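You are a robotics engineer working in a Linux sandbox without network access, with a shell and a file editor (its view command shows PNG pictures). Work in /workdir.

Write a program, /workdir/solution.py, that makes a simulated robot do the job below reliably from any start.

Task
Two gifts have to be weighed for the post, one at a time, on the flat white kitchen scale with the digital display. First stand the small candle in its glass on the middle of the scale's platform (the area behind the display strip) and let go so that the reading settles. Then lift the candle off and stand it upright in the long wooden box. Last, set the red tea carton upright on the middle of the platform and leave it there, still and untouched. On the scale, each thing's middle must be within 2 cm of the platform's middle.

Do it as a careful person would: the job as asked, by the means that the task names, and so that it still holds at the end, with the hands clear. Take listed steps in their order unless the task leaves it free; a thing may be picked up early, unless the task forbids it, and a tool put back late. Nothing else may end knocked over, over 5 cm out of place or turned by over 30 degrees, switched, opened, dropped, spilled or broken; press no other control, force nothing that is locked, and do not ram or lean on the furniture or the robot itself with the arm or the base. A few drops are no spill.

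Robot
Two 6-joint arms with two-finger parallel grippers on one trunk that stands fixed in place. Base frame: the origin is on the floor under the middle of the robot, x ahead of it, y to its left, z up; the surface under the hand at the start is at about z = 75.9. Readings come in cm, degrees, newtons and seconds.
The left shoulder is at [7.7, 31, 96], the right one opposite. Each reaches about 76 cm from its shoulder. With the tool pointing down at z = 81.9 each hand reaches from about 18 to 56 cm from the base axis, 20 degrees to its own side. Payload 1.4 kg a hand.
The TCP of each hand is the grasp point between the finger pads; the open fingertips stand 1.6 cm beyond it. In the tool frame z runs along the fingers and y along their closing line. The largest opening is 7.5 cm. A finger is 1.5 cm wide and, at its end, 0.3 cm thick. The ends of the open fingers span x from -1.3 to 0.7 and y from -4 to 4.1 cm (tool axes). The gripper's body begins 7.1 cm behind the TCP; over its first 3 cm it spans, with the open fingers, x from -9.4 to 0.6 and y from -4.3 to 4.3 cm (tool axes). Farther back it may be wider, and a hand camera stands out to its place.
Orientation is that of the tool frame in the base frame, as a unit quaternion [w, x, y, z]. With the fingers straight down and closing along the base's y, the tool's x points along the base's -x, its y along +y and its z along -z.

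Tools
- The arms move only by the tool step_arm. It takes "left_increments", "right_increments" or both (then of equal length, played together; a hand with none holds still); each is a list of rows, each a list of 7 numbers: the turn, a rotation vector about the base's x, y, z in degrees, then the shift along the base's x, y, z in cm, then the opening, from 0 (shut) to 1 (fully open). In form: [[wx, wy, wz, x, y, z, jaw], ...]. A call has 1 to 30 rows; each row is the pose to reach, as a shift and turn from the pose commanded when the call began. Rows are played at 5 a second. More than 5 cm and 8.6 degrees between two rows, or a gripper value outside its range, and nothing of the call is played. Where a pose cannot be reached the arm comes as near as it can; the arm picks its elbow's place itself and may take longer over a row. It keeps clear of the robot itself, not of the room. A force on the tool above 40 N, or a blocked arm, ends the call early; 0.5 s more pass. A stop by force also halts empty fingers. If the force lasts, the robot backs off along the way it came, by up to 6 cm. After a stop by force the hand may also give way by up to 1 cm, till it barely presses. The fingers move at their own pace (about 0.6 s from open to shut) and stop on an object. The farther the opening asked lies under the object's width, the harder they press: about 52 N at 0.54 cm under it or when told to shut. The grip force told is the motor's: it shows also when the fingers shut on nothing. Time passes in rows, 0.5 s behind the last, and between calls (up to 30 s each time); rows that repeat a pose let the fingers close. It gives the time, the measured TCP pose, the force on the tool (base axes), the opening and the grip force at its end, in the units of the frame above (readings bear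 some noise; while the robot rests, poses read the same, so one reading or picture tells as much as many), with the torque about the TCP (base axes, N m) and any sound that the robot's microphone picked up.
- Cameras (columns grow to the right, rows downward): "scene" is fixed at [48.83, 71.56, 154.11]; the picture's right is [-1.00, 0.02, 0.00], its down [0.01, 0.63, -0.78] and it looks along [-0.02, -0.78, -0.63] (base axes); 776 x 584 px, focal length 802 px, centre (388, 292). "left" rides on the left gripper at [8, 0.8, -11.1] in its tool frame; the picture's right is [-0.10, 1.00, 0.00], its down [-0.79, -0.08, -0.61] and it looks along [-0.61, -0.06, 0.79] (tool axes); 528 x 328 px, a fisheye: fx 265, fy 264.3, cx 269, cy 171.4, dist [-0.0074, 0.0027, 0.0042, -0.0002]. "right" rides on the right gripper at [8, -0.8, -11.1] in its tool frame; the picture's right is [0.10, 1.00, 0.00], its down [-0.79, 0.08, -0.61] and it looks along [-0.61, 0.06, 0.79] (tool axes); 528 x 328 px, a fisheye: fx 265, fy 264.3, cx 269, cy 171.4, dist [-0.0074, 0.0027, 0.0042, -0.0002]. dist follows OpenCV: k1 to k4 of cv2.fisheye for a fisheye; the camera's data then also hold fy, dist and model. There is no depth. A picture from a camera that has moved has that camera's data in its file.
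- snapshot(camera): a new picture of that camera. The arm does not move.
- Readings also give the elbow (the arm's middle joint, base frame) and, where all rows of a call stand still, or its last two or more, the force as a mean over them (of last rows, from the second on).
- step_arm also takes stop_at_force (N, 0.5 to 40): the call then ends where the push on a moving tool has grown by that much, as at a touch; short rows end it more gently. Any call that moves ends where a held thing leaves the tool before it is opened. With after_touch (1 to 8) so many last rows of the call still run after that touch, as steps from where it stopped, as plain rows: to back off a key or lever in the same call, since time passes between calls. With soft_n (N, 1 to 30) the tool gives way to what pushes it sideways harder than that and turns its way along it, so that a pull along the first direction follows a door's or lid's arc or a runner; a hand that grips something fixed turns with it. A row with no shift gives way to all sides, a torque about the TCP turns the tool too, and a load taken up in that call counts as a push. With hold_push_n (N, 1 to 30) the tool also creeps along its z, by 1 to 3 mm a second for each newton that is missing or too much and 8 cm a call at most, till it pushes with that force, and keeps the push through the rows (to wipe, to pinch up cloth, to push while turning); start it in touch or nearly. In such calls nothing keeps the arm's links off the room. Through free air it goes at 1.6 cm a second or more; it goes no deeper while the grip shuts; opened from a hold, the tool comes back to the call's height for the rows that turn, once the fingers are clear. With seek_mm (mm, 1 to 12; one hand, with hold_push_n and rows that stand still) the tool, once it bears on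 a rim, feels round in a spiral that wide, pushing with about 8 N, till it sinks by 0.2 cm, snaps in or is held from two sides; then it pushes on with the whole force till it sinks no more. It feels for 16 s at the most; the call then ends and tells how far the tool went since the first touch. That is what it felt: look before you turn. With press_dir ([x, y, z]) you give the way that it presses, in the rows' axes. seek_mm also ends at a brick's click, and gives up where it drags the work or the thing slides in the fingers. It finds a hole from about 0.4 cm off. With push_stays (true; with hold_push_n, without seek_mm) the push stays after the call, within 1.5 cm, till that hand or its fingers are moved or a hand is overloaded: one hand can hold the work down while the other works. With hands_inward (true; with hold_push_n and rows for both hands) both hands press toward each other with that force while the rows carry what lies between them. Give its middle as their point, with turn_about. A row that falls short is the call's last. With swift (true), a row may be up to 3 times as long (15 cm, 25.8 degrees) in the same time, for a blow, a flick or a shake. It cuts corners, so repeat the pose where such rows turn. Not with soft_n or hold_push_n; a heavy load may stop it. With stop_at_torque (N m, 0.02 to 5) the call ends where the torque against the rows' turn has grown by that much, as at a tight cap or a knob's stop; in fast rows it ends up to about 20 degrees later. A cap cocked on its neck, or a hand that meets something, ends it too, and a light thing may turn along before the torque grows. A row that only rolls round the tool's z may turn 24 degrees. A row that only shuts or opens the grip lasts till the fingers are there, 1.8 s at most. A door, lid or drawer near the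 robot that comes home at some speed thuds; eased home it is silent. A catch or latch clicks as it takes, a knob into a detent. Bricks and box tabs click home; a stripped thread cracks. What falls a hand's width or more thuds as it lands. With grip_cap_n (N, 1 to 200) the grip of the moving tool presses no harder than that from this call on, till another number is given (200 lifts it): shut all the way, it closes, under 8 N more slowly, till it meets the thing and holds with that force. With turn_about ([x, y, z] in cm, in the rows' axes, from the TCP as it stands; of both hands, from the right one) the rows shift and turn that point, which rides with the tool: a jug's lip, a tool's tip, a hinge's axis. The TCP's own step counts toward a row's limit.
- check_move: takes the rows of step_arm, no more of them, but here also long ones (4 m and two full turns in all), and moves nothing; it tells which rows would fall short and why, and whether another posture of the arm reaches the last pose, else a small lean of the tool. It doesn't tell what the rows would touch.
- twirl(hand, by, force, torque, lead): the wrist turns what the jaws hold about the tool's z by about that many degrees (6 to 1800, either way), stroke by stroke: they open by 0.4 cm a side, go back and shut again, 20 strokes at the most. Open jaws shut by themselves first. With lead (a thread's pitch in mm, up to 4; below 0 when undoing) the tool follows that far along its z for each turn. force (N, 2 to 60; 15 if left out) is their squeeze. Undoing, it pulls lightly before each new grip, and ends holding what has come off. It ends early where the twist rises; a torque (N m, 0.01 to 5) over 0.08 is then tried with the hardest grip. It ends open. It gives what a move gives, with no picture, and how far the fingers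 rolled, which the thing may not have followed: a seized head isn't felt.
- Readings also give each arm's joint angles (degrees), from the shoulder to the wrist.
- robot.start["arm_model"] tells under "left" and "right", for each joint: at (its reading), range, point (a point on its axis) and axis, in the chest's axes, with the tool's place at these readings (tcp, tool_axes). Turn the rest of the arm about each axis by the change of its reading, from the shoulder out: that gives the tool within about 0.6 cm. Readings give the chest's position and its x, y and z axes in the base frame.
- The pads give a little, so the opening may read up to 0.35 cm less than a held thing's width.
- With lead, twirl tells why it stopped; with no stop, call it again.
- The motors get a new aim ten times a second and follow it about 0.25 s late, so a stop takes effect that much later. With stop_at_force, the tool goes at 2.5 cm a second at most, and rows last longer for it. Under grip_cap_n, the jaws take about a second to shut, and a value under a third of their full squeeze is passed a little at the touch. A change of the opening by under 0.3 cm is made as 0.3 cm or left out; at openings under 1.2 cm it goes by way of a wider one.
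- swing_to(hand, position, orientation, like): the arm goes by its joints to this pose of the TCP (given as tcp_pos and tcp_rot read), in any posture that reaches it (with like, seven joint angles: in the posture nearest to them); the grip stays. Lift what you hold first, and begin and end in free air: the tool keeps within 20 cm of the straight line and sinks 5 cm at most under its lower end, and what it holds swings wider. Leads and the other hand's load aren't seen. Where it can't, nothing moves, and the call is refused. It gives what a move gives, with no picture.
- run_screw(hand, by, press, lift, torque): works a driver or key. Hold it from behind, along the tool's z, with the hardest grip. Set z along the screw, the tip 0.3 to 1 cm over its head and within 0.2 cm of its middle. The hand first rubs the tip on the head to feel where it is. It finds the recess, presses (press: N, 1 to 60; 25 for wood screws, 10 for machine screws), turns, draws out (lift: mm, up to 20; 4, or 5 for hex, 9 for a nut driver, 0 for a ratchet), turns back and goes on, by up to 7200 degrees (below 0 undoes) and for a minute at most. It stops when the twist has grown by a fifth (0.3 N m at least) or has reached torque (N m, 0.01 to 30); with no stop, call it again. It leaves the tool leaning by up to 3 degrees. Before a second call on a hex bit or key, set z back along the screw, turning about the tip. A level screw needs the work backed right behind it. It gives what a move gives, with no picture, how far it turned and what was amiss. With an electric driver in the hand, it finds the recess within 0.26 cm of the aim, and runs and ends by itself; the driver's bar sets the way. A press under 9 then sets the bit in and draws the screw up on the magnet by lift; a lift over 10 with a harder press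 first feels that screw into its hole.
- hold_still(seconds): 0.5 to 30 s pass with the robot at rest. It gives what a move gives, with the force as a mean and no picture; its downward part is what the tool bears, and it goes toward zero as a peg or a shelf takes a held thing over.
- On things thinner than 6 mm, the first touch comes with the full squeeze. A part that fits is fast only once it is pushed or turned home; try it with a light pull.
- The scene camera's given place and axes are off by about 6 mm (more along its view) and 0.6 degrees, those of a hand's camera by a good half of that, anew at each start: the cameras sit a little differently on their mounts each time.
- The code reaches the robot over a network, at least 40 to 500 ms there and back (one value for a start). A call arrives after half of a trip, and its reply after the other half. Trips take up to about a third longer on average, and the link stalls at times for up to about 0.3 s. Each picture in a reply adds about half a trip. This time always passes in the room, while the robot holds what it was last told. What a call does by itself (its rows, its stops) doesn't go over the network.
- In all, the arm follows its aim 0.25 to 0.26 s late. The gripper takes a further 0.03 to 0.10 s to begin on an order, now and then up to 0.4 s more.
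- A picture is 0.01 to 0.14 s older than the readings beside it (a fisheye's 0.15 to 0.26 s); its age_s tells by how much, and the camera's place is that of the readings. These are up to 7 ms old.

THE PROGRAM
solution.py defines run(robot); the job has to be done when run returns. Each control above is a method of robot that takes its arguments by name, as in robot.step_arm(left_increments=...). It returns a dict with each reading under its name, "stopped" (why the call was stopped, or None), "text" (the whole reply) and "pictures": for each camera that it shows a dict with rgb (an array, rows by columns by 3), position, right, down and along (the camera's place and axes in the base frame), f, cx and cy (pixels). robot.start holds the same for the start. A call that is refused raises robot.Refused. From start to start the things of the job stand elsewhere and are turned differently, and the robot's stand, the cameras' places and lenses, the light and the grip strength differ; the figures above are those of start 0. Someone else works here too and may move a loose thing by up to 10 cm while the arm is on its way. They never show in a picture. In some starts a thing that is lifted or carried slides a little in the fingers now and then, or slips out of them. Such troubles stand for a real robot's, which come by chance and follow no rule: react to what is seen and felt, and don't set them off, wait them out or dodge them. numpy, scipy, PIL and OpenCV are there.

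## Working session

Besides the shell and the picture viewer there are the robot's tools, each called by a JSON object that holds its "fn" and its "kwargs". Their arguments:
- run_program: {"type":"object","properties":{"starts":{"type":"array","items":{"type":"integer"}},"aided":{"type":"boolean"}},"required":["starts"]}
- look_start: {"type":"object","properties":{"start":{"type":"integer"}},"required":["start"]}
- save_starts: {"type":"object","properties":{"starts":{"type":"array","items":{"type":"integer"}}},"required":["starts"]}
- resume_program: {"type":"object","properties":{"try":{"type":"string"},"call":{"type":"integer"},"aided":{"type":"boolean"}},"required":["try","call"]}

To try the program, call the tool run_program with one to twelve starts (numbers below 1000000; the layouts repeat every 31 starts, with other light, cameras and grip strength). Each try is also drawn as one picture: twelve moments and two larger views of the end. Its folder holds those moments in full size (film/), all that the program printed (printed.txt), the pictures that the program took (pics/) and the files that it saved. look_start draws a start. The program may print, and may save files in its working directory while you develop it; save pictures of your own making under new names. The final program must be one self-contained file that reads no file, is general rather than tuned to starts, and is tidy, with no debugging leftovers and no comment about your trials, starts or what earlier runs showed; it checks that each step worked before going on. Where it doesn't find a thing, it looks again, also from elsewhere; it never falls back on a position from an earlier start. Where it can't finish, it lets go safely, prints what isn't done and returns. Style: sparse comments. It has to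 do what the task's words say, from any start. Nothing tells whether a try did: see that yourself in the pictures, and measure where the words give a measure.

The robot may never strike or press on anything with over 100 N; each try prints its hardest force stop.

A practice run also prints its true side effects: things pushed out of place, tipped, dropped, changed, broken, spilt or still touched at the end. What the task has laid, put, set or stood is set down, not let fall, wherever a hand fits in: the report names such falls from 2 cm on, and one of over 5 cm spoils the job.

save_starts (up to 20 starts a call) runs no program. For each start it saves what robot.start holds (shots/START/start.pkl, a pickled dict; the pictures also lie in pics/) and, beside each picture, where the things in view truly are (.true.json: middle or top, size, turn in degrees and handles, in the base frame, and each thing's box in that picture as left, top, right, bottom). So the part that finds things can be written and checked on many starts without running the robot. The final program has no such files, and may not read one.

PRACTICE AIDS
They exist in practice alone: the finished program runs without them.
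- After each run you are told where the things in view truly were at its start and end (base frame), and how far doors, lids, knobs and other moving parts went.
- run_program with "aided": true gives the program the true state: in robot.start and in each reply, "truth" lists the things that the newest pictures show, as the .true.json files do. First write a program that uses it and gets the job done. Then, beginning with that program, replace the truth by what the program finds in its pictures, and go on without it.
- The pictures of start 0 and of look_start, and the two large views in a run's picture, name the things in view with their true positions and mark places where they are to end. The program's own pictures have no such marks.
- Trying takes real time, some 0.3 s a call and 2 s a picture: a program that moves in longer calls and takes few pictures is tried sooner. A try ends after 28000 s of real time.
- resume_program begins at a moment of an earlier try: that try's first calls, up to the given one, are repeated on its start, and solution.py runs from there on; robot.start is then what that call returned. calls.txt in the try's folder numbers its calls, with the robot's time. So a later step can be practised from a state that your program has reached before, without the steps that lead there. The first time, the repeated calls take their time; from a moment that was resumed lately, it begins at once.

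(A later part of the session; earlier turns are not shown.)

```bash
cd /workdir; ls -la . src dev runs; wc -l src/* dev/*; cat src/a_geometry.py src/b_shapes.py src/c_camera.py
```

```text
.:
total 104
drwxr-xr-x  8 agent agent  4096 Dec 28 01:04 .
drwxr-xr-x 22 root  root   4096 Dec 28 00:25 ..
drwxr-xr-x  2 agent agent  4096 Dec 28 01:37 dev
-rw-r--r--  1 agent agent   648 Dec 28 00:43 mont.py
drwxr-xr-x  2 agent agent  4096 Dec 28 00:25 pics
drwxr-xr-x 10 agent agent  4096 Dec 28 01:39 runs
drwxr-xr-x 42 agent agent  4096 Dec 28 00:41 shots
-rw-r--r--  1 agent agent 69176 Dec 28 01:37 solution.py
drwxr-xr-x  2 agent agent  4096 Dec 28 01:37 src
drwxr-xr-x  3 agent agent  4096 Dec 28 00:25 start0

dev:
total 68
drwxr-xr-x 2 agent agent 4096 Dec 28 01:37 .
drwxr-xr-x 8 agent agent 4096 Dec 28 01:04 ..
-rw-r--r-- 1 agent agent 1417 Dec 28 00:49 base.py
-rwxr-xr-x 1 agent agent  163 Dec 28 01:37 build.sh
-rw-r--r-- 1 agent agent 1307 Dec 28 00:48 cam.py
-rw-r--r-- 1 agent agent  444 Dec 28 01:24 dims.py
-rw-r--r-- 1 agent agent 1080 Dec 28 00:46 e1.py
-rw-r--r-- 1 agent agent 1204 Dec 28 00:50 e2.py
-rw-r--r-- 1 agent agent 2660 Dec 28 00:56 e3.py
-rw-r--r-- 1 agent agent 5986 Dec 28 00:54 fit0.py
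-rw-r--r-- 1 agent agent 2471 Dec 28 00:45 kin.py
-rw-r--r-- 1 agent agent 2528 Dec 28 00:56 lib.py
-rwxr-xr-x 1 agent agent   61 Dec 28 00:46 mk.sh
-rw-r--r-- 1 agent agent 6052 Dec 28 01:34 new.py
-rw-r--r-- 1 agent agent 2725 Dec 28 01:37 tail.py

runs:
total 40
drwxr-xr-x 10 agent agent 4096 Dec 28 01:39 .
drwxr-xr-x  8 agent agent 4096 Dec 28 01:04 ..
drwxr-xr-x  4 agent agent 4096 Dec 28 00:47 003_start0
drwxr-xr-x  4 agent agent 4096 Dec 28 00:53 004_start0
drwxr-xr-x  4 agent agent 4096 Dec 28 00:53 004_start1
drwxr-xr-x  4 agent agent 4096 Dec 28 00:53 004_start4
drwxr-xr-x  4 agent agent 4096 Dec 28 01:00 005_start0
drwxr-xr-x  4 agent agent 4096 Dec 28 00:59 005_start1
drwxr-xr-x  4 agent agent 4096 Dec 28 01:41 006_start0
drwxr-xr-x  4 agent agent 4096 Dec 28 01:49 006_start1

src:
total 96
drwxr-xr-x 2 agent agent  4096 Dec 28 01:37 .
drwxr-xr-x 8 agent agent  4096 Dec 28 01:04 ..
-rw-r--r-- 1 agent agent  4099 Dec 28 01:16 a_geometry.py
-rw-r--r-- 1 agent agent  8858 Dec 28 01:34 b_shapes.py
-rw-r--r-- 1 agent agent  4720 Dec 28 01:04 c_camera.py
-rw-r--r-- 1 agent agent  5452 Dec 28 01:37 d_kin.py
-rw-r--r-- 1 agent agent 19233 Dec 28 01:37 e_world.py
-rw-r--r-- 1 agent agent  4531 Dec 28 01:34 f_arm.py
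-rw-r--r-- 1 agent agent 10749 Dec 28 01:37 g_plan.py
-rw-r--r-- 1 agent agent  8365 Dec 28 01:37 h_job.py
  133 src/a_geometry.py
  191 src/b_shapes.py
   99 src/c_camera.py
  111 src/d_kin.py
  384 src/e_world.py
   88 src/f_arm.py
  232 src/g_plan.py
  185 src/h_job.py
   26 dev/base.py
    2 dev/build.sh
   26 dev/cam.py
    1 dev/dims.py
   21 dev/e1.py
   20 dev/e2.py
   39 dev/e3.py
   96 dev/fit0.py
   54 dev/kin.py
   45 dev/lib.py
    2 dev/mk.sh
   94 dev/new.py
   42 dev/tail.py
 1891 total
"""Weigh the candle, stand it in the wooden box, then leave the tea carton on the scale.

Lengths are in cm and angles in degrees, in the robot's base frame. Things are found by fitting
their outlines to the pictures; the same fits calibrate the cameras and the arms' joints.
"""
import copy
import itertools
from dataclasses import dataclass

import cv2
import numpy as np
from scipy.spatial.transform import Rotation

TABLE = 76.0
UP = np.array([0.0, 0.0, 1.0])
SIDES = {"left": 1, "right": -1}
FULL_OPENING = 7.5


class Trouble(Exception):
    """A step cannot be done."""


# ---------------------------------------------------------------- geometry

def length(v):
    return np.sqrt(np.sum(np.square(v), axis=-1))


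def unit(v):
    v = np.asarray(v, float)
    return v / (length(v)[..., None] + 1e-12)


def turn(rotvec):
    return cv2.Rodrigues(np.radians(np.asarray(rotvec, float)))[0]


def turn_between(start, end):
    return Rotation.from_matrix(end @ start.T).as_rotvec(degrees=True)


def about_z(angle):
    c, s = np.cos(np.radians(angle)), np.sin(np.radians(angle))
    return np.array([[c, -s, 0], [s, c, 0], [0, 0, 1]])


def bearing(v):
    return float(np.degrees(np.arctan2(v[1], v[0])))


def wrap(angle, period=360):
    return (angle + period / 2) % period - period / 2


def square_grid(reach, step):
    ticks = np.arange(-(reach // step), reach // step + 1) * step
    return np.array(list(itertools.product(ticks, ticks)))


@dataclass
class Pose:
    pos: np.ndarray
    rot: np.ndarray

    def __matmul__(self, other):
        return Pose(self.pos + self.rot @ other.pos, self.rot @ other.rot)

    def inverse(self):
        return Pose(-self.pos @ self.rot, self.rot.T)

    def place(self, points):
        return np.asarray(points, float) @ self.rot.T + self.pos

    def local(self, points):
        return (np.asarray(points, float) - self.pos) @ self.rot

    def shifted(self, by):
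        return Pose(self.pos + by, self.rot)

    def toward(self, other, share):
        return Pose(self.pos + share * (other.pos - self.pos),
                    turn(share * turn_between(self.rot, other.rot)) @ self.rot)


def upright(x, y, z, yaw=0.0):
    return Pose(np.array([x, y, z], float), about_z(yaw))


def tool_pose(pos, yaw, pitch):
    """Fingers raised by pitch from straight down, toward the bearing yaw; closing line level."""
    return Pose(np.array(pos, float), about_z(yaw) @ turn([0, 180 - pitch, 0]))


@dataclass(frozen=True)
class Block:
    """An upright solid with rounded corners, in its thing's frame."""
    half_x: float
    half_y: float
    corner: float
    low: float
    high: float
    x: float = 0.0
    y: float = 0.0

    def least_half(self):
        return min(self.half_x, self.half_y)

    def beside(self, p):
        """Level distance from the block's sides, below 0 inside them."""
        dx = np.abs(p[..., 0] - self.x) - self.half_x + self.corner
        dy = np.abs(p[..., 1] - self.y) - self.half_y + self.corner
        return np.hypot(np.maximum(dx, 0), np.maximum(dy, 0)) + np.minimum(np.maximum(dx, dy), 0) - self.corner

    def distance(self, p):
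        side, over = self.beside(p), np.maximum(p[..., 2] - self.high, self.low - p[..., 2])
        return np.hypot(np.maximum(side, 0), np.maximum(over, 0)) + np.minimum(np.maximum(side, over), 0)

    def crossed(self, points, eye):
        """Whether the line from each point to the eye passes through the block."""
        middle = np.array([self.x, self.y, (self.low + self.high) / 2])
        half = np.array([self.half_x, self.half_y, (self.high - self.low) / 2])
        ray = eye - points + 1e-9
        a, b = (middle - half - points) / ray, (middle + half - points) / ray
        enter, leave = np.maximum(np.minimum(a, b).max(1), 0), np.minimum(np.maximum(a, b).min(1), 1)
        within = enter[:, None] + np.outer(leave - enter, np.linspace(0, 1, 7))
        return (enter < leave) & (self.beside(points[:, None] + within[..., None] * ray[:, None]).min(1) < 0.01)


def drum(radius, low, high):
    return Block(radius, radius, radius, low, high)


# ---------------------------------------------------------------- what the things look like
# An outline has one row per edge point: place, direction, a point on its inner side, and the
# Lab colour direction in which the inner side differs from the outer (zeros: any).

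ANY = (0, 0, 0)
WHITER = (1.0, 0, -0.7)
DARKER = (-1.0, 0, 0)
LIGHTER = (1.0, 0, 0)
GREENER = (-0.5, -1.0, 0.7)
REDDER = (0, 1.0, 0)
YELLOWER = (0, 0.2, 1.0)
WAXIER = (0, 0.8, 1.5)
BLUER = (0.2, -0.8, -1.2)


def edge_rows(points, directions, inside, tint):
    rows = np.empty((len(points), 12))
    rows[:, :3], rows[:, 3:6], rows[:, 6:9], rows[:, 9:] = points, unit(directions), inside, tint
    return rows


def placed_rows(pose, rows):
    return np.c_[pose.place(rows[:, :3]), rows[:, 3:6] @ pose.rot.T, pose.place(rows[:, 6:9]), rows[:, 9:]]


def line(a, b, inside, tint, step=0.8):
    a, b = np.array(a, float), np.array(b, float)
    count = max(2, round(length(b - a) / step))
    return edge_rows(a + np.outer((np.arange(count) + 0.5) / count, b - a), b - a, inside, tint)


def arc(centre, rx, ry, start, end, count, inside, tint):
    a = np.radians(start + (end - start) * (np.arange(count) + 0.5) / count)
    return edge_rows(np.c_[rx * np.cos(a), ry * np.sin(a), 0 * a] + centre,
                     np.c_[-rx * np.sin(a), ry * np.cos(a), 0 * a], inside, tint)


def panel(centre, half_x, half_y, corner, tint, step=0.8):
    parts = []
    for k in range(4):
        rot = about_z(90 * k)
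        out, wide = (half_x, half_y) if k % 2 == 0 else (half_y, half_x)
        parts.append(line(centre + rot @ [out, corner - wide, 0], centre + rot @ [out, wide - corner, 0],
                          centre, tint, step))
        if corner:
            parts.append(arc(centre + rot @ [out - corner, wide - corner, 0], corner, corner,
                             90 * k, 90 * k + 90, 4, centre, tint))
    return np.vstack(parts)


def prism(eye, rings, tint, near_top=ANY, far_top=ANY, foot=(None, None), step=0.8):
    """Edges in view of a stack of rectangles, each (half length, half width, height)."""
    v = np.array([[[x, y, z], [-x, y, z], [-x, -y, z], [x, -y, z]] for x, y, z in rings])
    normals = np.cross(np.roll(v, -1, 1)[:-1] - v[:-1], v[1:] - v[:-1])
    facing = np.sum(normals * (eye - v[:-1]), -1) > 0
    middle = v.mean((0, 1))
    parts = []
    for i in range(4):
        j = (i + 1) % 4
        if facing[0, i]:
            parts.append(line(v[0, i], v[0, j], v[1].mean(0), foot[i % 2] or tint, step))
        if facing[-1, i]:
            parts.append(line(v[-1, i], v[-1, j], (v[-2, i] + v[-2, j]) / 2, near_top, step))
        elif eye[2] > v[-1, 0, 2]:
            parts.append(line(v[-1, i], v[-1, j], middle, far_top, step))
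        for k in range(len(v) - 1):
            if facing[k, i] != facing[k, i - 1]:
                parts.append(line(v[k, i], v[k + 1, i], middle, tint, step))
            if k and facing[k, i] != facing[k - 1, i]:
                parts.append(line(v[k, i], v[k, j], middle, tint, step))
    return np.vstack(parts) if parts else np.empty((0, 12))


def cone(eye, low, high, tint, crease=None, count=10):
    """Silhouette of a round solid between two rings, each (radius, height)."""
    (r0, z0), (r1, z1) = low, high
    radius_at_eye = r0 + (r1 - r0) * (eye[2] - z0) / (z1 - z0)
    half = np.degrees(np.arccos(np.clip(radius_at_eye / (length(eye[:2]) + 1e-6), -0.97, 0.97)))
    near = bearing(eye)
    middle = UP * (z0 + z1) / 2
    parts = [arc(UP * z0, r0, r0, near - half, near + half, count, middle, tint)]
    if eye[2] > z1:
        parts.append(arc(UP * z1, r1, r1, near + half, near + 360 - half, count, middle, tint))
    if eye[2] <= z1 or crease:
        inside, side_tint = (middle, tint) if eye[2] <= z1 else (UP * z1, crease)
        parts.append(arc(UP * z1, r1, r1, near - half, near + half, count, inside, side_tint))
    for angle in (near - half, near + half):
        out = about_z(angle)[:, 0]
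        parts.append(line(out * r0 + UP * z0, out * r1 + UP * z1, middle, tint, 5 / count))
    return np.vstack(parts)


SCALE_HEIGHT = 1.8
PLATFORM_MIDDLE = (0, 1.8, SCALE_HEIGHT)
BOX_FLOOR, BOX_HEIGHT, BOX_INSIDE = 0.7, 9.0, (12.3, 6.3)
TRAY_HEIGHT, TRAY_AXES = 0.8, (21.3, 14.2)
CANDLE_RADIUS, CANDLE_HEIGHT = 3.5, 6.6
CARTON_WIDTH, CARTON_HEIGHT = 6.6, 7.8
SCALE_FACE = np.vstack([panel(UP * D['sz'], D['sx'], D['sy'], D['sr'], WHITER),
                        panel(np.array([0, D['dy'], 1.8]), D['dw'], D['dh'], 0, GREENER, 0.6),
                        arc([5.5, -8.6, 2.0], 0.95, 0.95, 0, 360, 12, [5.5, -8.6, 2.0], DARKER)])
TRAY_EDGE = arc(UP * D['oz'], D['ox'], D['oy'], 0, 360, 64, UP * 0.7, BLUER)


def box_outline(eye):
    return prism(eye, [(D['bx'], D['by'], 0), (D['bx'], D['by'], D['bz'])], YELLOWER, far_top=YELLOWER, step=1.0)


def carton_outline(eye):
    return prism(eye, [(D['t0x'], D['t0y'], 0), (D['t1x'], D['t1y'], D['t1z']), (D['t2x'], D['t2y'], D['t2z'])], REDDER, near_top=REDDER,
                 foot=(REDDER, ANY), step=0.6)


def candle_outline(eye):
    return cone(eye, (D['w0r'], D['w0']), (D['w1r'], D['w1']), WAXIER, crease=LIGHTER, count=12)


def shaker_outline(eye):
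    return cone(eye, (D['cr'], D['c0']), (D['cr'], D['c1']), DARKER, count=8)


def lamp_outline(eye):
    return np.vstack([cone(eye, (D['lr'], D['l0']), (0.6, D['l1']), WAXIER),
                      cone(eye, (D['h0r'], D['h0']), (D['h1r'], D['h1']), WHITER, count=6)])


def napkins_outline(eye):
    parts = [prism(eye, [(D['nx'], D['ny'], 0.6), (D['nx'], D['ny'], D['nz'])], ANY)]
    if abs(eye[1]) > 4:
        y = np.sign(eye[1]) * 2.3
        plate = [(-4.9, y, 0.2), (-3.4, y, 8.6), (-2, y, 10), (2, y, 10), (3.4, y, 8.6), (4.9, y, 0.2)]
        parts += [line(a, b, (0, y, 5), ANY) for a, b in zip(plate, plate[1:])]
    return np.vstack(parts)


def finger_outline(opening):
    """The fingers' silhouette in their own camera, from the pad's far edge over the tip to the back."""
    knots = np.array([(-2.8, D['f0'], -1.9), (-0.75, D['f1'], 1.2), (0.35, D['f2'], D['gz']), (0.35, D['g0'], D['gz']),
                      (0.65, D['g1'], 0.1), (0.65, D['g2'], -1.65), (0.65, D['g3'], -4.0)]) + [0, opening / 2, 0]
    parts = []
    for points in (knots, knots * [1, -1, 1]):
        inside = points[3] - [0, 0, 2.5] + np.sign(points[3, 1]) * np.array([0, 0.1, 0])
        parts += [line(a, b, inside, DARKER, length(b - a) / 6) for a, b in zip(points, points[1:])]
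    return np.vstack(parts)


@dataclass(frozen=True)
class Kind:
    outline: object
    blocks: tuple
    period: int = 0
    least_fit: float = 0.35
    least_evidence: float = 0.2
    misfit: float = 0.06
    colour: str = ""
    colour_at: tuple = (0, 0, 0)
    colour_spread: tuple = (1.5, 1.5, 1.5)


BOX_WALLS = tuple(Block(13, 0.35, 0, 0, BOX_HEIGHT, y=y) for y in (-6.65, 6.65)) + \
    tuple(Block(0.35, 7, 0, 0, BOX_HEIGHT, x=x) for x in (-12.65, 12.65))
FINGERS = Kind(finger_outline, (), least_fit=0.6, misfit=0.02)
SHAKER = Kind(shaker_outline, (drum(2.4, 0, 8.5),), least_fit=0.4, least_evidence=0.3, misfit=0.15,
              colour="black", colour_at=(0, 0, 7.7), colour_spread=(1, 1, 0.3))
KINDS = {
    "scale": Kind(lambda eye: SCALE_FACE, (Block(8.5, 11, 2, 0, SCALE_HEIGHT),), 360,
                  colour="white", colour_at=(0, 0, SCALE_HEIGHT), colour_spread=(5, 5, 0)),
    "box": Kind(box_outline, BOX_WALLS + (Block(13, 7, 0, 0, BOX_FLOOR),), 180, least_fit=0.4, misfit=0.08,
                colour="wood", colour_at=(0, 0, 5), colour_spread=(4, 4, 3)),
    "carton": Kind(carton_outline, (Block(7, 3.3, 0, 0, CARTON_HEIGHT),), 180, least_fit=0.4, misfit=0.08,
                   colour="red", colour_at=(0, 0, 3), colour_spread=(3, 3, 2)),
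    "tray": Kind(lambda eye: TRAY_EDGE, (Block(*TRAY_AXES, 14, 0, TRAY_HEIGHT),), 180, least_evidence=0.12, misfit=0.1),
    "lamp": Kind(lamp_outline, (drum(6, 15, 26), drum(0.6, 0, 16), drum(4, 0, 2.5)), least_fit=0.3, misfit=0.25,
                 colour="white", colour_at=(0, 0, 21), colour_spread=(3, 3, 3)),
    "napkins": Kind(napkins_outline, (Block(5.9, 1.7, 0.7, 0, 13.9), Block(5, 2.4, 0, 0, 10)), 180, misfit=0.25,
                    colour="white", colour_at=(0, 0, 8), colour_spread=(1, 1, 4)),
    "shaker": SHAKER,
    "second shaker": SHAKER,
    "candle": Kind(candle_outline, (drum(CANDLE_RADIUS, 0, CANDLE_HEIGHT),), least_fit=0.3, least_evidence=0.15,
                   misfit=0.05, colour="wax", colour_at=(0, 0, 2.5)),
}
SUPPORTS = (("tray", TRAY_AXES, 2, TRAY_HEIGHT), ("scale", (8.5, 11), 20, SCALE_HEIGHT), ("box", BOX_INSIDE, 20, BOX_FLOOR))


def may_overlap(one, other):
    """Whether one of two things may stand on the other."""
    flat = {one, other} & {"tray", "scale", "box"}
    gifts = {one, other} & {"candle", "carton"}
    return len(flat) == 1 and ("tray" in flat or bool(gifts))


# ---------------------------------------------------------------- pictures

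def sample(image, uv):
    flat = np.asarray(uv, np.float32).reshape(-1, 2)
    padded = np.vstack([flat, np.zeros((-len(flat) % 512, 2), np.float32)]).reshape(-1, 512, 2)
    values = cv2.remap(image, padded, None, cv2.INTER_LINEAR, borderMode=cv2.BORDER_CONSTANT)
    return values.reshape(-1, *image.shape[2:])[:len(flat)].reshape(*np.shape(uv)[:-1], *image.shape[2:])


class View:
    """A picture, the camera's pose, and which of its pixels the robot leaves free."""

    def __init__(self, name, picture):
        self.name = name
        self.rgb = np.asarray(picture["rgb"], np.uint8)
        self.lab = cv2.cvtColor(self.rgb.astype(np.float32) / 255, cv2.COLOR_RGB2Lab)
        u, _, vt = np.linalg.svd(np.c_[picture["right"], picture["down"], picture["along"]])
        self.given = self.pose = Pose(np.array(picture["position"], float), u @ vt)
        self.focal = np.array([picture["f"], picture.get("fy", picture["f"])])
        self.centre = np.array([picture["cx"], picture["cy"]]) - 0.5
        self.lens = np.r_[picture["dist"][::-1], 1] if picture.get("model") == "fisheye" else None
        self.free = np.zeros(self.rgb.shape[:2], np.uint8)
        self.free[3:-3, 3:-3] = 1
        if self.lens is not None:
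            rows, cols = np.indices(self.free.shape)
            self.free[np.hypot(cols - self.centre[0], rows - self.centre[1]) > 0.98 * self.focal[0]] = 0
        self.cache = {}

    def posed(self, pose):
        other = copy.copy(self)
        other.pose = pose
        return other

    def project(self, points):
        q = self.pose.local(points)
        if self.lens is None:
            return q[..., :2] / np.maximum(q[..., 2:], 1e-2) * self.focal + self.centre
        off_axis = length(q[..., :2]) + 1e-9
        angle = np.arctan2(off_axis, q[..., 2])
        bent = angle * np.polyval(self.lens, np.minimum(angle, 1.5) ** 2)
        return q[..., :2] * (bent / off_axis)[..., None] * self.focal + self.centre

    def slopes(self, points):
        """Pixels per cm along each base axis: points by 2 by 3."""
        uv = self.project(points)
        return np.stack([(self.project(points + 0.01 * e) - uv) / 0.01 for e in np.eye(3)], -1)

    def pixels_per_cm(self, point):
        return self.focal[0] / length(point - self.pose.pos)

    def cover(self, mask, corners, margin=0):
        """Clear the pixels of a convex solid."""
        corners = corners[self.pose.local(corners)[:, 2] > 0.5]
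        if len(corners) > 2:
            hull = cv2.convexHull(np.clip(self.project(corners), -4000, 4000).round().astype(np.int32))
            cv2.fillConvexPoly(mask, hull, 0)
            if margin:
                cv2.polylines(mask, [hull], True, 0, 2 * margin)

    def edges(self, rows):
        """Pixels and outward normals of an outline."""
        uv = self.project(rows[:, :3])
        along = unit(self.project(rows[:, :3] + 0.05 * rows[:, 3:6]) - uv)
        normal = np.c_[-along[:, 1], along[:, 0]]
        normal[np.sum(normal * (uv - self.project(rows[:, 6:9])), -1) < 0] *= -1
        return uv, normal

    def contrast(self, uv, normal, tint, blur):
        """Height of the colour step across each edge point, in Lab units."""
        blur = float(np.clip(2 ** (round(2 * np.log2(blur)) / 2), 1, 11))
        if blur not in self.cache:
            soft = cv2.GaussianBlur(self.lab, (0, 0), blur) * (blur * 2.5 / 8)
            self.cache[blur] = cv2.Sobel(soft, -1, 1, 0), cv2.Sobel(soft, -1, 0, 1)
        gx, gy = (sample(g, uv) for g in self.cache[blur])
        nx, ny = normal[..., :1].astype(np.float32), normal[..., 1:].astype(np.float32)
        across, along = gx * nx + gy * ny, gy * nx - gx * ny
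        tint = tint.astype(np.float32)
        signed = -np.sum(across * tint, -1) - np.abs(np.sum(along * tint, -1))
        return np.maximum(np.where(tint.any(-1), signed, length(across) - length(along)), 0)

    def colour(self, name):
        """Mask of the pixels that may have this colour."""
        if name not in self.cache:
            light, a, b = cv2.split(cv2.GaussianBlur(self.lab, (0, 0), 1.5))
            chroma, hue = np.hypot(a, b), np.degrees(np.arctan2(b, a))
            self.cache[name] = {
                "white": (light > 45) & (chroma < 22),
                "wood": (chroma > 20) & (hue > 50) & (hue < 108),
                "red": (chroma > 25) & (hue > 10) & (hue < 52),
                "wax": (light > 30) & (chroma > 7) & (chroma < 55) & (hue > 40) & (hue < 115),
                "black": light < 50,
            }[name].astype(np.float32)
        return self.cache[name]


def sureness(contrast):
    return contrast / (contrast + 6)
```

```bash
cd /workdir; cat src/d_kin.py src/e_world.py
```

```text
# ---------------------------------------------------------------- the arms' build

class Chain:
    """Kinematics of one arm, from the robot's own arm model."""

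    def __init__(self, start, side):
        model = start["arm_model"][side]
        chest = Pose(np.array(start["chest position"], float), np.array(start["chest axes"], float).T)
        self.joints = [i for i, axis in enumerate(model["axis"]) if any(axis)]
        self.at = np.array(model["at"])[self.joints]
        self.low, self.high = np.array(model["range"])[self.joints].T
        self.axes = unit(np.array(model["axis"])[self.joints] @ chest.rot.T)
        self.points = chest.place(np.array(model["point"])[self.joints])
        u, _, vt = np.linalg.svd(np.array(model["tool_axes"]).T)
        self.tool = chest @ Pose(np.array(model["tcp"], float), u @ vt)

        tool, _, p = self.frames([0, 0, 90, 0, 90, 0])
        self.base = np.array([*p[0, :2], p[1, 2]])
        self.sign = np.sign(self.axes[0, 2])
        self.shoulder_out, self.upper_arm = p[1, 0] - p[0, 0], p[2, 2] - p[1, 2]
        forearm = (p[3] - p[2])[::2]
        self.forearm, self.forearm_bend = length(forearm), np.radians(bearing(forearm))
        self.wrist_link = p[4, 0] - p[3, 0]
        self.wrist = tool.local(p[3] + [self.wrist_link, 0, 0])

    def frames(self, q):
        """Tool pose, joint axes and a point on each axis."""
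        moved = Pose(np.zeros(3), np.eye(3))
        axes, points = [], []
        for axis, point, angle in zip(self.axes, self.points, q - self.at):
            axes.append(moved.rot @ axis)
            points.append(moved.place(point))
            rot = turn(axis * angle)
            moved = moved @ Pose(point - rot @ point, rot)
        return moved @ self.tool, np.array(axes), np.array(points)

    def forward(self, q):
        return self.frames(q)[0]

    def inverse(self, pose):
        """Joint angles with the elbow up, and the reach to spare."""
        wrist = pose.place(self.wrist) - self.base
        azimuth = np.arctan2(wrist[1], wrist[0])
        out = np.array([np.cos(azimuth), np.sin(azimuth), 0])
        across = np.array([-out[1], out[0], 0])
        x, _, z = pose.rot.T
        dip = np.arctan2(z @ out, z[2]) % (2 * np.pi)
        r = wrist @ out - self.shoulder_out - self.wrist_link * np.sin(dip)
        h = wrist[2] - self.wrist_link * np.cos(dip)
        a, b = self.upper_arm, self.forearm
        elbow = np.arccos(np.clip((r * r + h * h - a * a - b * b) / (2 * a * b), -1, 1))
        shoulder = np.arctan2(r, h) - np.arctan2(b * np.sin(elbow), a + b * np.cos(elbow))
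        elbow += self.forearm_bend
        unrolled = np.cos(dip) * out - np.sin(dip) * UP
        roll = np.arctan2(-unrolled @ pose.rot[:, 1], unrolled @ x)
        swing = np.arcsin(np.clip(z @ across, -1, 1))
        q = [self.sign * azimuth, shoulder, elbow, dip - shoulder - elbow,
             np.pi / 2 - self.sign * swing, self.sign * roll]
        return np.degrees(q), a + b - np.hypot(r, h)

    def room(self, q):
        """Degrees left to the nearest joint limit."""
        return min((q - self.low).min(), (self.high - q).min())

    def slack(self, q):
        """Reach left before the elbow is straight."""
        bend = max(np.radians(q[2]) - self.forearm_bend, 0)
        return (self.upper_arm + self.forearm) * (1 - np.cos(bend / 2))

    def within_limits(self, q):
        q = np.clip(q, self.low + 0.3, self.high - 0.3)
        q[2] = max(q[2], np.degrees(self.forearm_bend) + 6)
        return q


# A finger by slices along the tool's z: (z, x of its far edge, thickness there, thickness at its back).
FINGER = np.array([(1.6, -0.7, 0.3, 0.3), (0, -1.9, 0.5, 0.5), (-2, -3.6, 0.9, 1.0), (-3.5, -5.4, 1.1, 1.6),
                   (-4.6, -7.5, 1.3, 2.0), (-5.1, -9.4, 1.5, 2.3), (-6.3, -9.4, 1.5, 2.5)])
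FINGER_BACK = 0.65


def finger_slice(z, opening, sign):
    far, thin, thick = (np.interp(-z, -FINGER[:, 0], FINGER[:, k]) for k in (1, 2, 3))
    return np.array([(x, sign * (opening / 2 + y), z)
                     for x, y in ((FINGER_BACK, 0), (far, 0), (FINGER_BACK, thick), (far, thin))])


def hand_solids(opening):
    """Corners of the hand's convex parts, in the tool frame."""
    solids = [np.vstack([finger_slice(z, opening, sign) for z in pair])
              for sign in (-1, 1) for pair in zip(FINGER[:, 0], FINGER[1:, 0])]
    wide = max(4.4, opening / 2 + 2.5)
    solids += [np.array(list(itertools.product((x0, x1), (-y, y), (z0, z1)))) for x0, x1, y, z0, z1 in
               ((-9.4, 0.65, wide, -7.0, -6.2), (-9.4, 0.65, 4.4, -8.5, -7), (-7.3, -1.5, 2.9, -24, -7),
                (-13.5, -7, 3.6, -20.5, -13), (-2, 8, 0.8, -12.5, -10.8), (7.1, 10.1, 1.8, -13.4, -10.4))]
    return solids


def hand_balls(opening):
    """The hand as balls (x, y, z, radius) in the tool frame."""
    balls = []
    for z, sign in itertools.product(np.linspace(1.6, -6.3, 11), (-1, 1)):
        corners = finger_slice(z, opening, sign)
        for back, far in (corners[:2], corners[2:]):
            balls += [(*point, 0) for point in np.linspace(back, far, 2 + int(-far[0] / 2))]
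    balls += itertools.product((0.6, -4.4, -9.4), np.linspace(-4.3, 4.3, 7), (-6.2, -8), [0])
    balls += [(-4.4, 0, z, 2.9) for z in np.arange(-10, -19, -2.0)] + [(-10, 0, -16.6, 4.5)]
    balls += [(x, 0, -11.6, 1.0) for x in np.arange(-1, 8, 1.2)] + [(8.6, y, -11.9, 1.6) for y in (-0.6, 0.6)]
    return np.array(balls, float)


# ---------------------------------------------------------------- where everything is

SCENE_SPREAD = (0.5, 0.5, 0.5, 0.6, 0.6, 0.6)
MOUNT_SPREAD = (0.35, 0.35, 0.35, 0.35, 0.35, 0.35)
OFFSET_SPREAD = np.array([0.7, 2.2, 2.2, 2.2, 2.2, 2.2])
PLAY_SPREAD = np.array([0.1, 0.15, 0.2, 0.3, 0.3, 0.3])
STANDING_SPREAD = np.array([0.01, 0.01, 4, 0.8, 0.8, 0.03])
HELD_SPREAD = np.array([1, 5, 1, 0.4, 0.05, 0.4])
LINK_CORNERS = 4.5 * np.array(list(itertools.product((-1, 1), repeat=3)))
MOVED_AT_MOST = 13
TABLE_AREA = (np.array([55.0, 0.0]), 55)
CHANCE = 0.25
LANDMARKS = ("scale", "box", "carton", "tray")
TABLE_SET = ("lamp", "napkins", "shaker", "second shaker")


def nudged(pose, change):
    return Pose(pose.pos + change[3:], turn(change[:3]) @ pose.rot)


class Belief:
    """Jointly Gaussian errors, six to a name."""

    def __init__(self, names):
        self.slots = {name: np.arange(6 * i, 6 * i + 6) for i, name in enumerate(names)}
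        self.mean = np.zeros(6 * len(names))
        self.cov = np.zeros((len(self.mean),) * 2)

    def loosen(self, name, spread, keep=1.0):
        i = self.slots[name]
        self.mean[i] *= keep
        self.cov[i] *= keep
        self.cov[:, i] *= keep
        self.cov[i, i] += np.square(spread)

    def reset(self, name, spread):
        self.loosen(name, spread, keep=0)

    def twists(self, pose_at, x, names):
        """How a pose turns and how its point at the origin shifts with each error."""
        here = pose_at(x)
        twists = np.zeros((6, len(x)))
        for i in np.concatenate([self.slots[name] for name in names]):
            there = pose_at(x + 1e-3 * (np.arange(len(x)) == i))
            spin = (there.rot @ here.rot.T)[[2, 0, 1], [1, 2, 0]]
            twists[:, i] = 1e3 * np.r_[spin, there.pos - here.pos - np.cross(spin, here.pos)]
        return twists


@dataclass
class Trace:
    """A thing's outline as one picture should show it."""
    name: str
    rows: np.ndarray
    share: float
    twists: np.ndarray


class World:
    """The things' poses and the errors of cameras and joints, all estimated from pictures."""

    def __init__(self, arms):
        self.arms = arms
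        self.things = {}
        self.holder = {}
        self.posture = {side: arm.q for side, arm in arms.items()}
        self.belief = Belief(["scene", *KINDS, *(name + " misfit" for name in (*KINDS, "fingers")),
                              *(side + part for side in arms for part in (" offsets", " play", " mount"))])
        self.forget_calibration()

    def forget_calibration(self):
        self.mount_known = set()
        self.belief.reset("scene", SCENE_SPREAD)
        for side in self.arms:
            self.belief.reset(side + " offsets", OFFSET_SPREAD)
            self.belief.reset(side + " play", PLAY_SPREAD)
            self.belief.reset(side + " mount", MOUNT_SPREAD)

    def error(self, name, x=None):
        return (self.belief.mean if x is None else x)[self.belief.slots[name]]

    def play_kept(self, side, q):
        return np.exp(-length(q - self.posture[side]) / 60)

    def joint_error(self, side, q, x=None):
        return self.error(side + " offsets", x) + self.play_kept(side, q) * self.error(side + " play", x)

    def tool(self, side, q=None, x=None):
        """Where the tool truly is at these joint readings."""
        q = self.arms[side].q if q is None else q
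        return self.arms[side].chain.forward(q + self.joint_error(side, q, x))

    def readings_for(self, side, pose):
        """Joint readings at which the tool truly has this pose, and the reach to spare."""
        q, slack = self.arms[side].chain.inverse(pose)
        return q - self.joint_error(side, q - self.error(side + " offsets")), slack

    def grip(self, name, x=None):
        """A thing's pose in the frame of what carries it."""
        return nudged(self.things[name], self.error(name, x))

    def pose(self, name, x=None):
        return self.tool(self.holder[name], x=x) @ self.grip(name, x) if name in self.holder else self.grip(name, x)

    def camera(self, view, x=None):
        if view.name == "scene":
            return nudged(view.given, self.error("scene", x))
        return self.tool(view.name, view.q, x) @ nudged(view.mount, self.error(view.name + " mount", x))

    def stand(self, name, pose, spread=STANDING_SPREAD):
        self.holder.pop(name, None)
        self.things[name] = upright(*pose.pos[:2], self.ground(name, pose.pos[:2]), bearing(pose.rot[:, 0]))
        self.belief.reset(name, spread)

    def attach(self, name, side):
        self.things[name] = self.tool(side).inverse() @ self.pose(name)
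        self.holder[name] = side
        self.belief.reset(name, HELD_SPREAD)

    def ground(self, name, xy):
        """Height of what the named thing would stand on there."""
        height = np.full(np.shape(xy)[:-1], TABLE)
        for support, (half_x, half_y), power, top in SUPPORTS:
            if support in self.things and name not in ("tray", "scale", "box"):
                pose = self.pose(support)
                local = np.abs((xy - pose.pos[:2]) @ pose.rot[:2, :2]) / (half_x, half_y)
                height = np.where(np.sum(local ** power, -1) < 1, TABLE + top, height)
        return height

    def solids(self, without=()):
        return [(pose, block) for name in self.things if name not in without
                for pose in [self.pose(name)] for block in KINDS[name].blocks]

    # ------------------------------------------------------------ fitting outlines

    def view(self, camera, picture):
        """A fresh picture with the robot masked out."""
        view = View(camera, picture)
        if camera != "scene":
            arm = self.arms[camera]
            view.q, view.opening = arm.q, arm.opening
            view.mount = arm.chain.forward(arm.q).inverse() @ view.given
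        view.pose = self.camera(view)
        for side, arm in self.arms.items():
            tool, _, joints = arm.chain.frames(arm.q + self.joint_error(side, arm.q))
            for corners in hand_solids(arm.opening)[:-3 if side == camera else None]:
                view.cover(view.free, tool.place(corners), margin=5)
            if side != camera:
                for a, b in zip(joints, joints[1:5]):
                    view.cover(view.free, np.vstack([a + LINK_CORNERS, b + LINK_CORNERS]))
        return view

    def turn_to(self, view):
        """Let the joints' play change with the way that the arm has come for this picture."""
        if view.name != "scene":
            keep = self.play_kept(view.name, view.q)
            self.belief.loosen(view.name + " play", PLAY_SPREAD * np.sqrt(1 - keep ** 2), keep)
            self.posture[view.name] = view.q

    def unhidden(self, view, name, points):
        """Which points have a free line of sight to the camera."""
        free = sample(view.free, view.project(points)) > 0
        for pose, block in self.solids(without=[name]):
            if block.high > 2:
                free &= ~block.crossed(pose.local(points), pose.local(view.pose.pos))
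        return free

    def outlined(self, view, name, x):
        pose = self.tool(view.name, view.q, x) if name == "fingers" else self.pose(name, x)
        return nudged(pose, self.error(name + " misfit", x))

    def trace(self, view, name, x):
        view = view.posed(self.camera(view, x))
        pose = self.outlined(view, name, x)
        causes = ["scene"] if view.name == "scene" else [view.name + part for part in (" offsets", " play", " mount")]
        twists = -self.belief.twists(lambda y: self.camera(view, y), x, causes)
        carrier = view.name if name == "fingers" else self.holder.get(name)
        causes = [name + " misfit"] + [name] * (name != "fingers")
        causes += [carrier + " offsets", carrier + " play"] if carrier else []
        twists += self.belief.twists(lambda y: self.outlined(view, name, y), x, causes)
        if name == "fingers":
            return Trace(name, finger_outline(view.opening), 1.0, twists)
        rows = KINDS[name].outline(pose.local(view.pose.pos))
        shown = self.unhidden(view, name, pose.place(rows[:, :3]))
        return Trace(name, rows[shown], shown.sum() / max(len(rows), 1), twists)

    def projected(self, view, trace, x):
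        """Pixels and normals of a trace, and the pixels' slopes against the errors."""
        view = view.posed(self.camera(view, x))
        rows = placed_rows(self.outlined(view, trace.name, x), trace.rows)
        slopes = view.slopes(rows[:, :3])
        slopes = np.concatenate([np.cross(rows[:, None, :3], slopes), slopes], -1) @ trace.twists
        return (*view.edges(rows), slopes)

    def traces(self, view, names, x):
        return [trace for name in names for trace in [self.trace(view, name, x)] if len(trace.rows) >= 6]

    def rough_fit(self, view, traces):
        """Grid search along the ways in which the outlines are least certain, three at a time."""
        x = self.belief.mean.copy()
        values, vectors = np.linalg.eigh(self.belief.cov)
        root = vectors * np.sqrt(np.maximum(values, 0))
        tint = np.vstack([trace.rows[:, 9:] for trace in traces])
        modes = None
        for first, span in ((0, 2.8), (3, 2.8), (0, 0.7), (6, 2.8)):
            uv, normal, slopes = map(np.concatenate, zip(*(self.projected(view, t, x) for t in traces)))
            if modes is None:
                modes = root @ np.linalg.svd(slopes.reshape(-1, len(x)) @ root, full_matrices=False)[2].T
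            ways = modes[:, first:first + 3]
            shifts = slopes @ ways
            reach = span * np.percentile(length(shifts.transpose(0, 2, 1)), 90, axis=0)
            if reach.max() < 4:
                continue
            blur = max(2.0, reach.max() / 14)
            steps = np.array(list(itertools.product(*(np.linspace(-span, span, 2 * n + 1) if n else [0]
                                                      for n in (reach / blur / 1.6).round().astype(int)))))
            contrast = view.contrast(uv + np.einsum("nij,kj->kni", shifts, steps), normal, tint, blur)
            x += ways @ steps[np.argmax(sureness(contrast).sum(1) - 0.4 * np.sum(steps ** 2, 1))]
        return x

    def fine_fit(self, view, traces, x):
        """Pull the outlines onto the edges nearby; gives the errors and their covariance."""
        mean, cov = self.belief.mean, self.belief.cov
        for reach in (8, 6, 5, 4, 3, 2.5, 2):
            info, pull = np.zeros_like(cov), np.zeros_like(mean)
            for trace in traces:
                uv, normal, slopes = self.projected(view, trace, x)
                slopes = np.einsum("ni,nij->nj", normal, slopes)
                offsets = np.linspace(-reach, reach, 33)
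                contrast = view.contrast(uv + offsets[:, None, None] * normal, normal, trace.rows[:, 9:], reach / 4)
                best = np.argmax(sureness(contrast) * np.exp(-0.5 * (offsets[:, None] / reach) ** 2), 0)
                for _ in range(4):
                    near = np.clip(best + np.c_[[-1, 0, 1]], 0, 32)
                    best = np.take_along_axis(near, np.take_along_axis(contrast, near, 0).argmax(0)[None], 0)[0]
                weight = sureness(contrast[best, np.arange(len(best))]) ** 2 * (np.abs(best - 16) < 16)
                weight /= 1.5 * (1 + (3 * offsets[best] / reach) ** 2)
                info += slopes.T @ (slopes * weight[:, None])
                pull += slopes.T @ (weight * offsets[best])
            after = np.linalg.solve(np.eye(len(x)) + cov @ info, cov)
            x = mean + after @ (pull + info @ (x - mean))
        return x, (after + after.T) / 2

    def match(self, view, trace, x):
        """How well the picture bears out a trace, from 0 to 1."""
        uv, normal, _ = self.projected(view, trace, x)
        nearby = uv + np.linspace(-1.5, 1.5, 5)[:, None, None] * normal
        return float(sureness(view.contrast(nearby, normal, trace.rows[:, 9:], 1.4)).max(0).mean())

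    def attempt(self, view, names, rough=True):
        """Fit the named things; gives the errors, their covariance and the things that the picture bears out."""
        self.turn_to(view)
        for name in names:
            self.belief.reset(name + " misfit", np.repeat([4, 1], 3) * KINDS.get(name, FINGERS).misfit)
        while True:
            x, cov = self.belief.mean.copy(), self.belief.cov
            traces = self.traces(view, names, x)
            if traces and rough:
                x = self.rough_fit(view, traces)
                traces = self.traces(view, names, x)
            if traces:
                x, cov = self.fine_fit(view, traces, x)
            view.matches = {t.name: (self.match(view, t, x), t.share) for t in traces} #DEV
            names = [t.name for t in traces if self.match(view, t, x) >= KINDS.get(t.name, FINGERS).least_fit]
            if len(names) == len(traces):
                view.pose = self.camera(view, x)
                return x, cov, {t.name: t.share for t in traces}

    def fit(self, view, names=None, rough=True):
        """Learn from a picture; gives the share in view of each thing that it bears out."""
        if names is None and view.name not in ("scene", *self.mount_known) and self.fit(view, ["fingers"]):
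            self.mount_known.add(view.name)
        self.belief.mean, self.belief.cov, seen = self.attempt(view, names or list(self.things), rough)
        return seen

    # ------------------------------------------------------------ searching

    def scan(self, views, name, spots, yaws, blur_cm, hiding=False):
        """Evidence for upright poses at spots that lie close together: (evidence, x, y, yaw) each."""
        feet = np.c_[spots, self.ground(name, spots)]
        middle = feet.mean(0)
        scores = []
        for yaw in yaws:
            pose, evidence = upright(*middle, yaw), np.zeros(len(spots))
            for view in views:
                rows = KINDS[name].outline(pose.local(view.pose.pos))
                rows = placed_rows(pose, rows[::1 + len(rows) // 70])
                uv = view.project(rows[:, :3] + (feet - middle)[:, None])
                free = sample(view.free, uv) > 0
                if hiding:
                    free &= self.unhidden(view, name, rows[:, :3])
                blur = blur_cm * view.pixels_per_cm(middle)
                sure = sureness(view.contrast(uv, view.edges(rows)[1], rows[:, 9:], blur))
                evidence += np.sum((sure - CHANCE) * free, 1) / max(len(rows), 1)
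            scores.append(np.c_[evidence, spots, np.full(len(spots), yaw)])
        return np.vstack(scores)

    def polish(self, views, name, row, spacing):
        """The best pose near a scan's row."""
        yaws = row[3] + 7 * spacing * np.arange(-2, 3) if KINDS[name].period else [0]
        finer = self.scan(views, name, row[1:3] + square_grid(3, 1) * spacing, yaws, 0.8 * spacing, hiding=True)
        return finer[np.argmax(finer[:, 0])]

    def likely_spots(self, views, name, spots):
        """The spots that are in view, have the thing's colour and are not taken by another thing."""
        kind = KINDS[name]
        marks = np.c_[spots, self.ground(name, spots)] + kind.colour_at
        patch = marks[:, None] + np.vstack([np.eye(3), -np.eye(3)]) * kind.colour_spread
        likely = np.zeros(len(spots), bool)
        for view in views:
            mask = view.colour(kind.colour) if kind.colour else view.free
            likely |= sample(mask, view.project(patch)).mean(1) > 0.3
        for other in self.things:
            if other != name and other not in self.holder and not may_overlap(name, other):
                apart = KINDS[other].blocks[-1].beside(self.pose(other).local(marks))
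                likely &= apart > kind.blocks[-1].least_half() - 1.5
        return spots[likely]

    def search(self, views, name, centre, reach):
        """The best pose of a thing within reach of a point, as a scan's row."""
        kind = KINDS[name]
        step = 1.5 if kind.period else 0.8
        spots = square_grid(reach, step)
        spots = self.likely_spots(views, name, centre + spots[length(spots) <= reach])
        found = [np.zeros(4)]
        if len(spots):
            tiles = np.unique(spots // 12, axis=0, return_inverse=True)[1].ravel()
            yaws = np.arange(0, kind.period or 1, 10)
            scores = np.vstack([self.scan(views, name, spots[tiles == t], yaws, step / 2) for t in range(tiles.max() + 1)])
            while len(scores) and len(found) <= 8:
                best = scores[np.argmax(scores[:, 0])]
                scores = scores[(length(scores[:, 1:3] - best[1:3]) > 2 * step)
                                | (np.abs(wrap(scores[:, 3] - best[3], kind.period or 360)) > 25)]
                found.append(self.polish(views, name, self.polish(views, name, best, 0.4 * step), 0.15 * step))
        self.found = sorted(found, key=lambda row: -row[0]) #DEV
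        return max(found, key=lambda row: row[0])

    def find(self, views, name, spread=STANDING_SPREAD):
        """Search the whole table for a thing; the table set is looked for on its tray."""
        centre, reach = TABLE_AREA
        if name in TABLE_SET and "tray" in self.things:
            centre, reach = self.pose("tray").pos[:2], TRAY_AXES[0]
        evidence, x, y, yaw = self.search(views, name, centre, reach)
        note(f"find {name} in {[v.name for v in views]}", *self.found[:3]) #DEV
        if evidence >= KINDS[name].least_evidence:
            self.stand(name, upright(x, y, 0, yaw), spread)
        return evidence >= KINDS[name].least_evidence

    def survey(self, views):
        """Find everything afresh: large things first, to calibrate the cameras, then all in all pictures."""
        self.things.clear()
        for view in views:
            self.fit(view)
            for name in LANDMARKS:
                if name not in self.things and self.find([view], name, STANDING_SPREAD * (1, 1, 2, 5, 5, 1)):
                    if name not in self.fit(view, [name], rough=False):
                        del self.things[name]
        for view in views:
            self.attempt(view, list(self.things))
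        self.things.clear()
        for name in KINDS:
            self.find(views, name)
        self.forget_calibration()
        for view in views:
            self.fit(view)

    def update(self, views, watched):
        """Follow things that have been moved, then learn from the pictures; gives each one's share in view."""
        for view in views:
            self.attempt(view, list(self.things))
        for name in watched:
            if name in self.things and name not in self.holder:
                pose = self.pose(name)
                staying = self.polish(views, name, np.r_[0, pose.pos[:2], bearing(pose.rot[:, 0])], 0.15)
                best = self.search(views, name, pose.pos[:2], MOVED_AT_MOST)
                if best[0] > max(staying[0] + 0.08, KINDS[name].least_evidence):
                    note(f"MOVED {name}", staying, best) #DEV
                    self.stand(name, upright(*best[1:3], 0, best[3]))
        seen = {}
        for view in views:
            for name, share in self.fit(view).items():
                seen[name] = max(share, seen.get(name, 0))
        return seen
```

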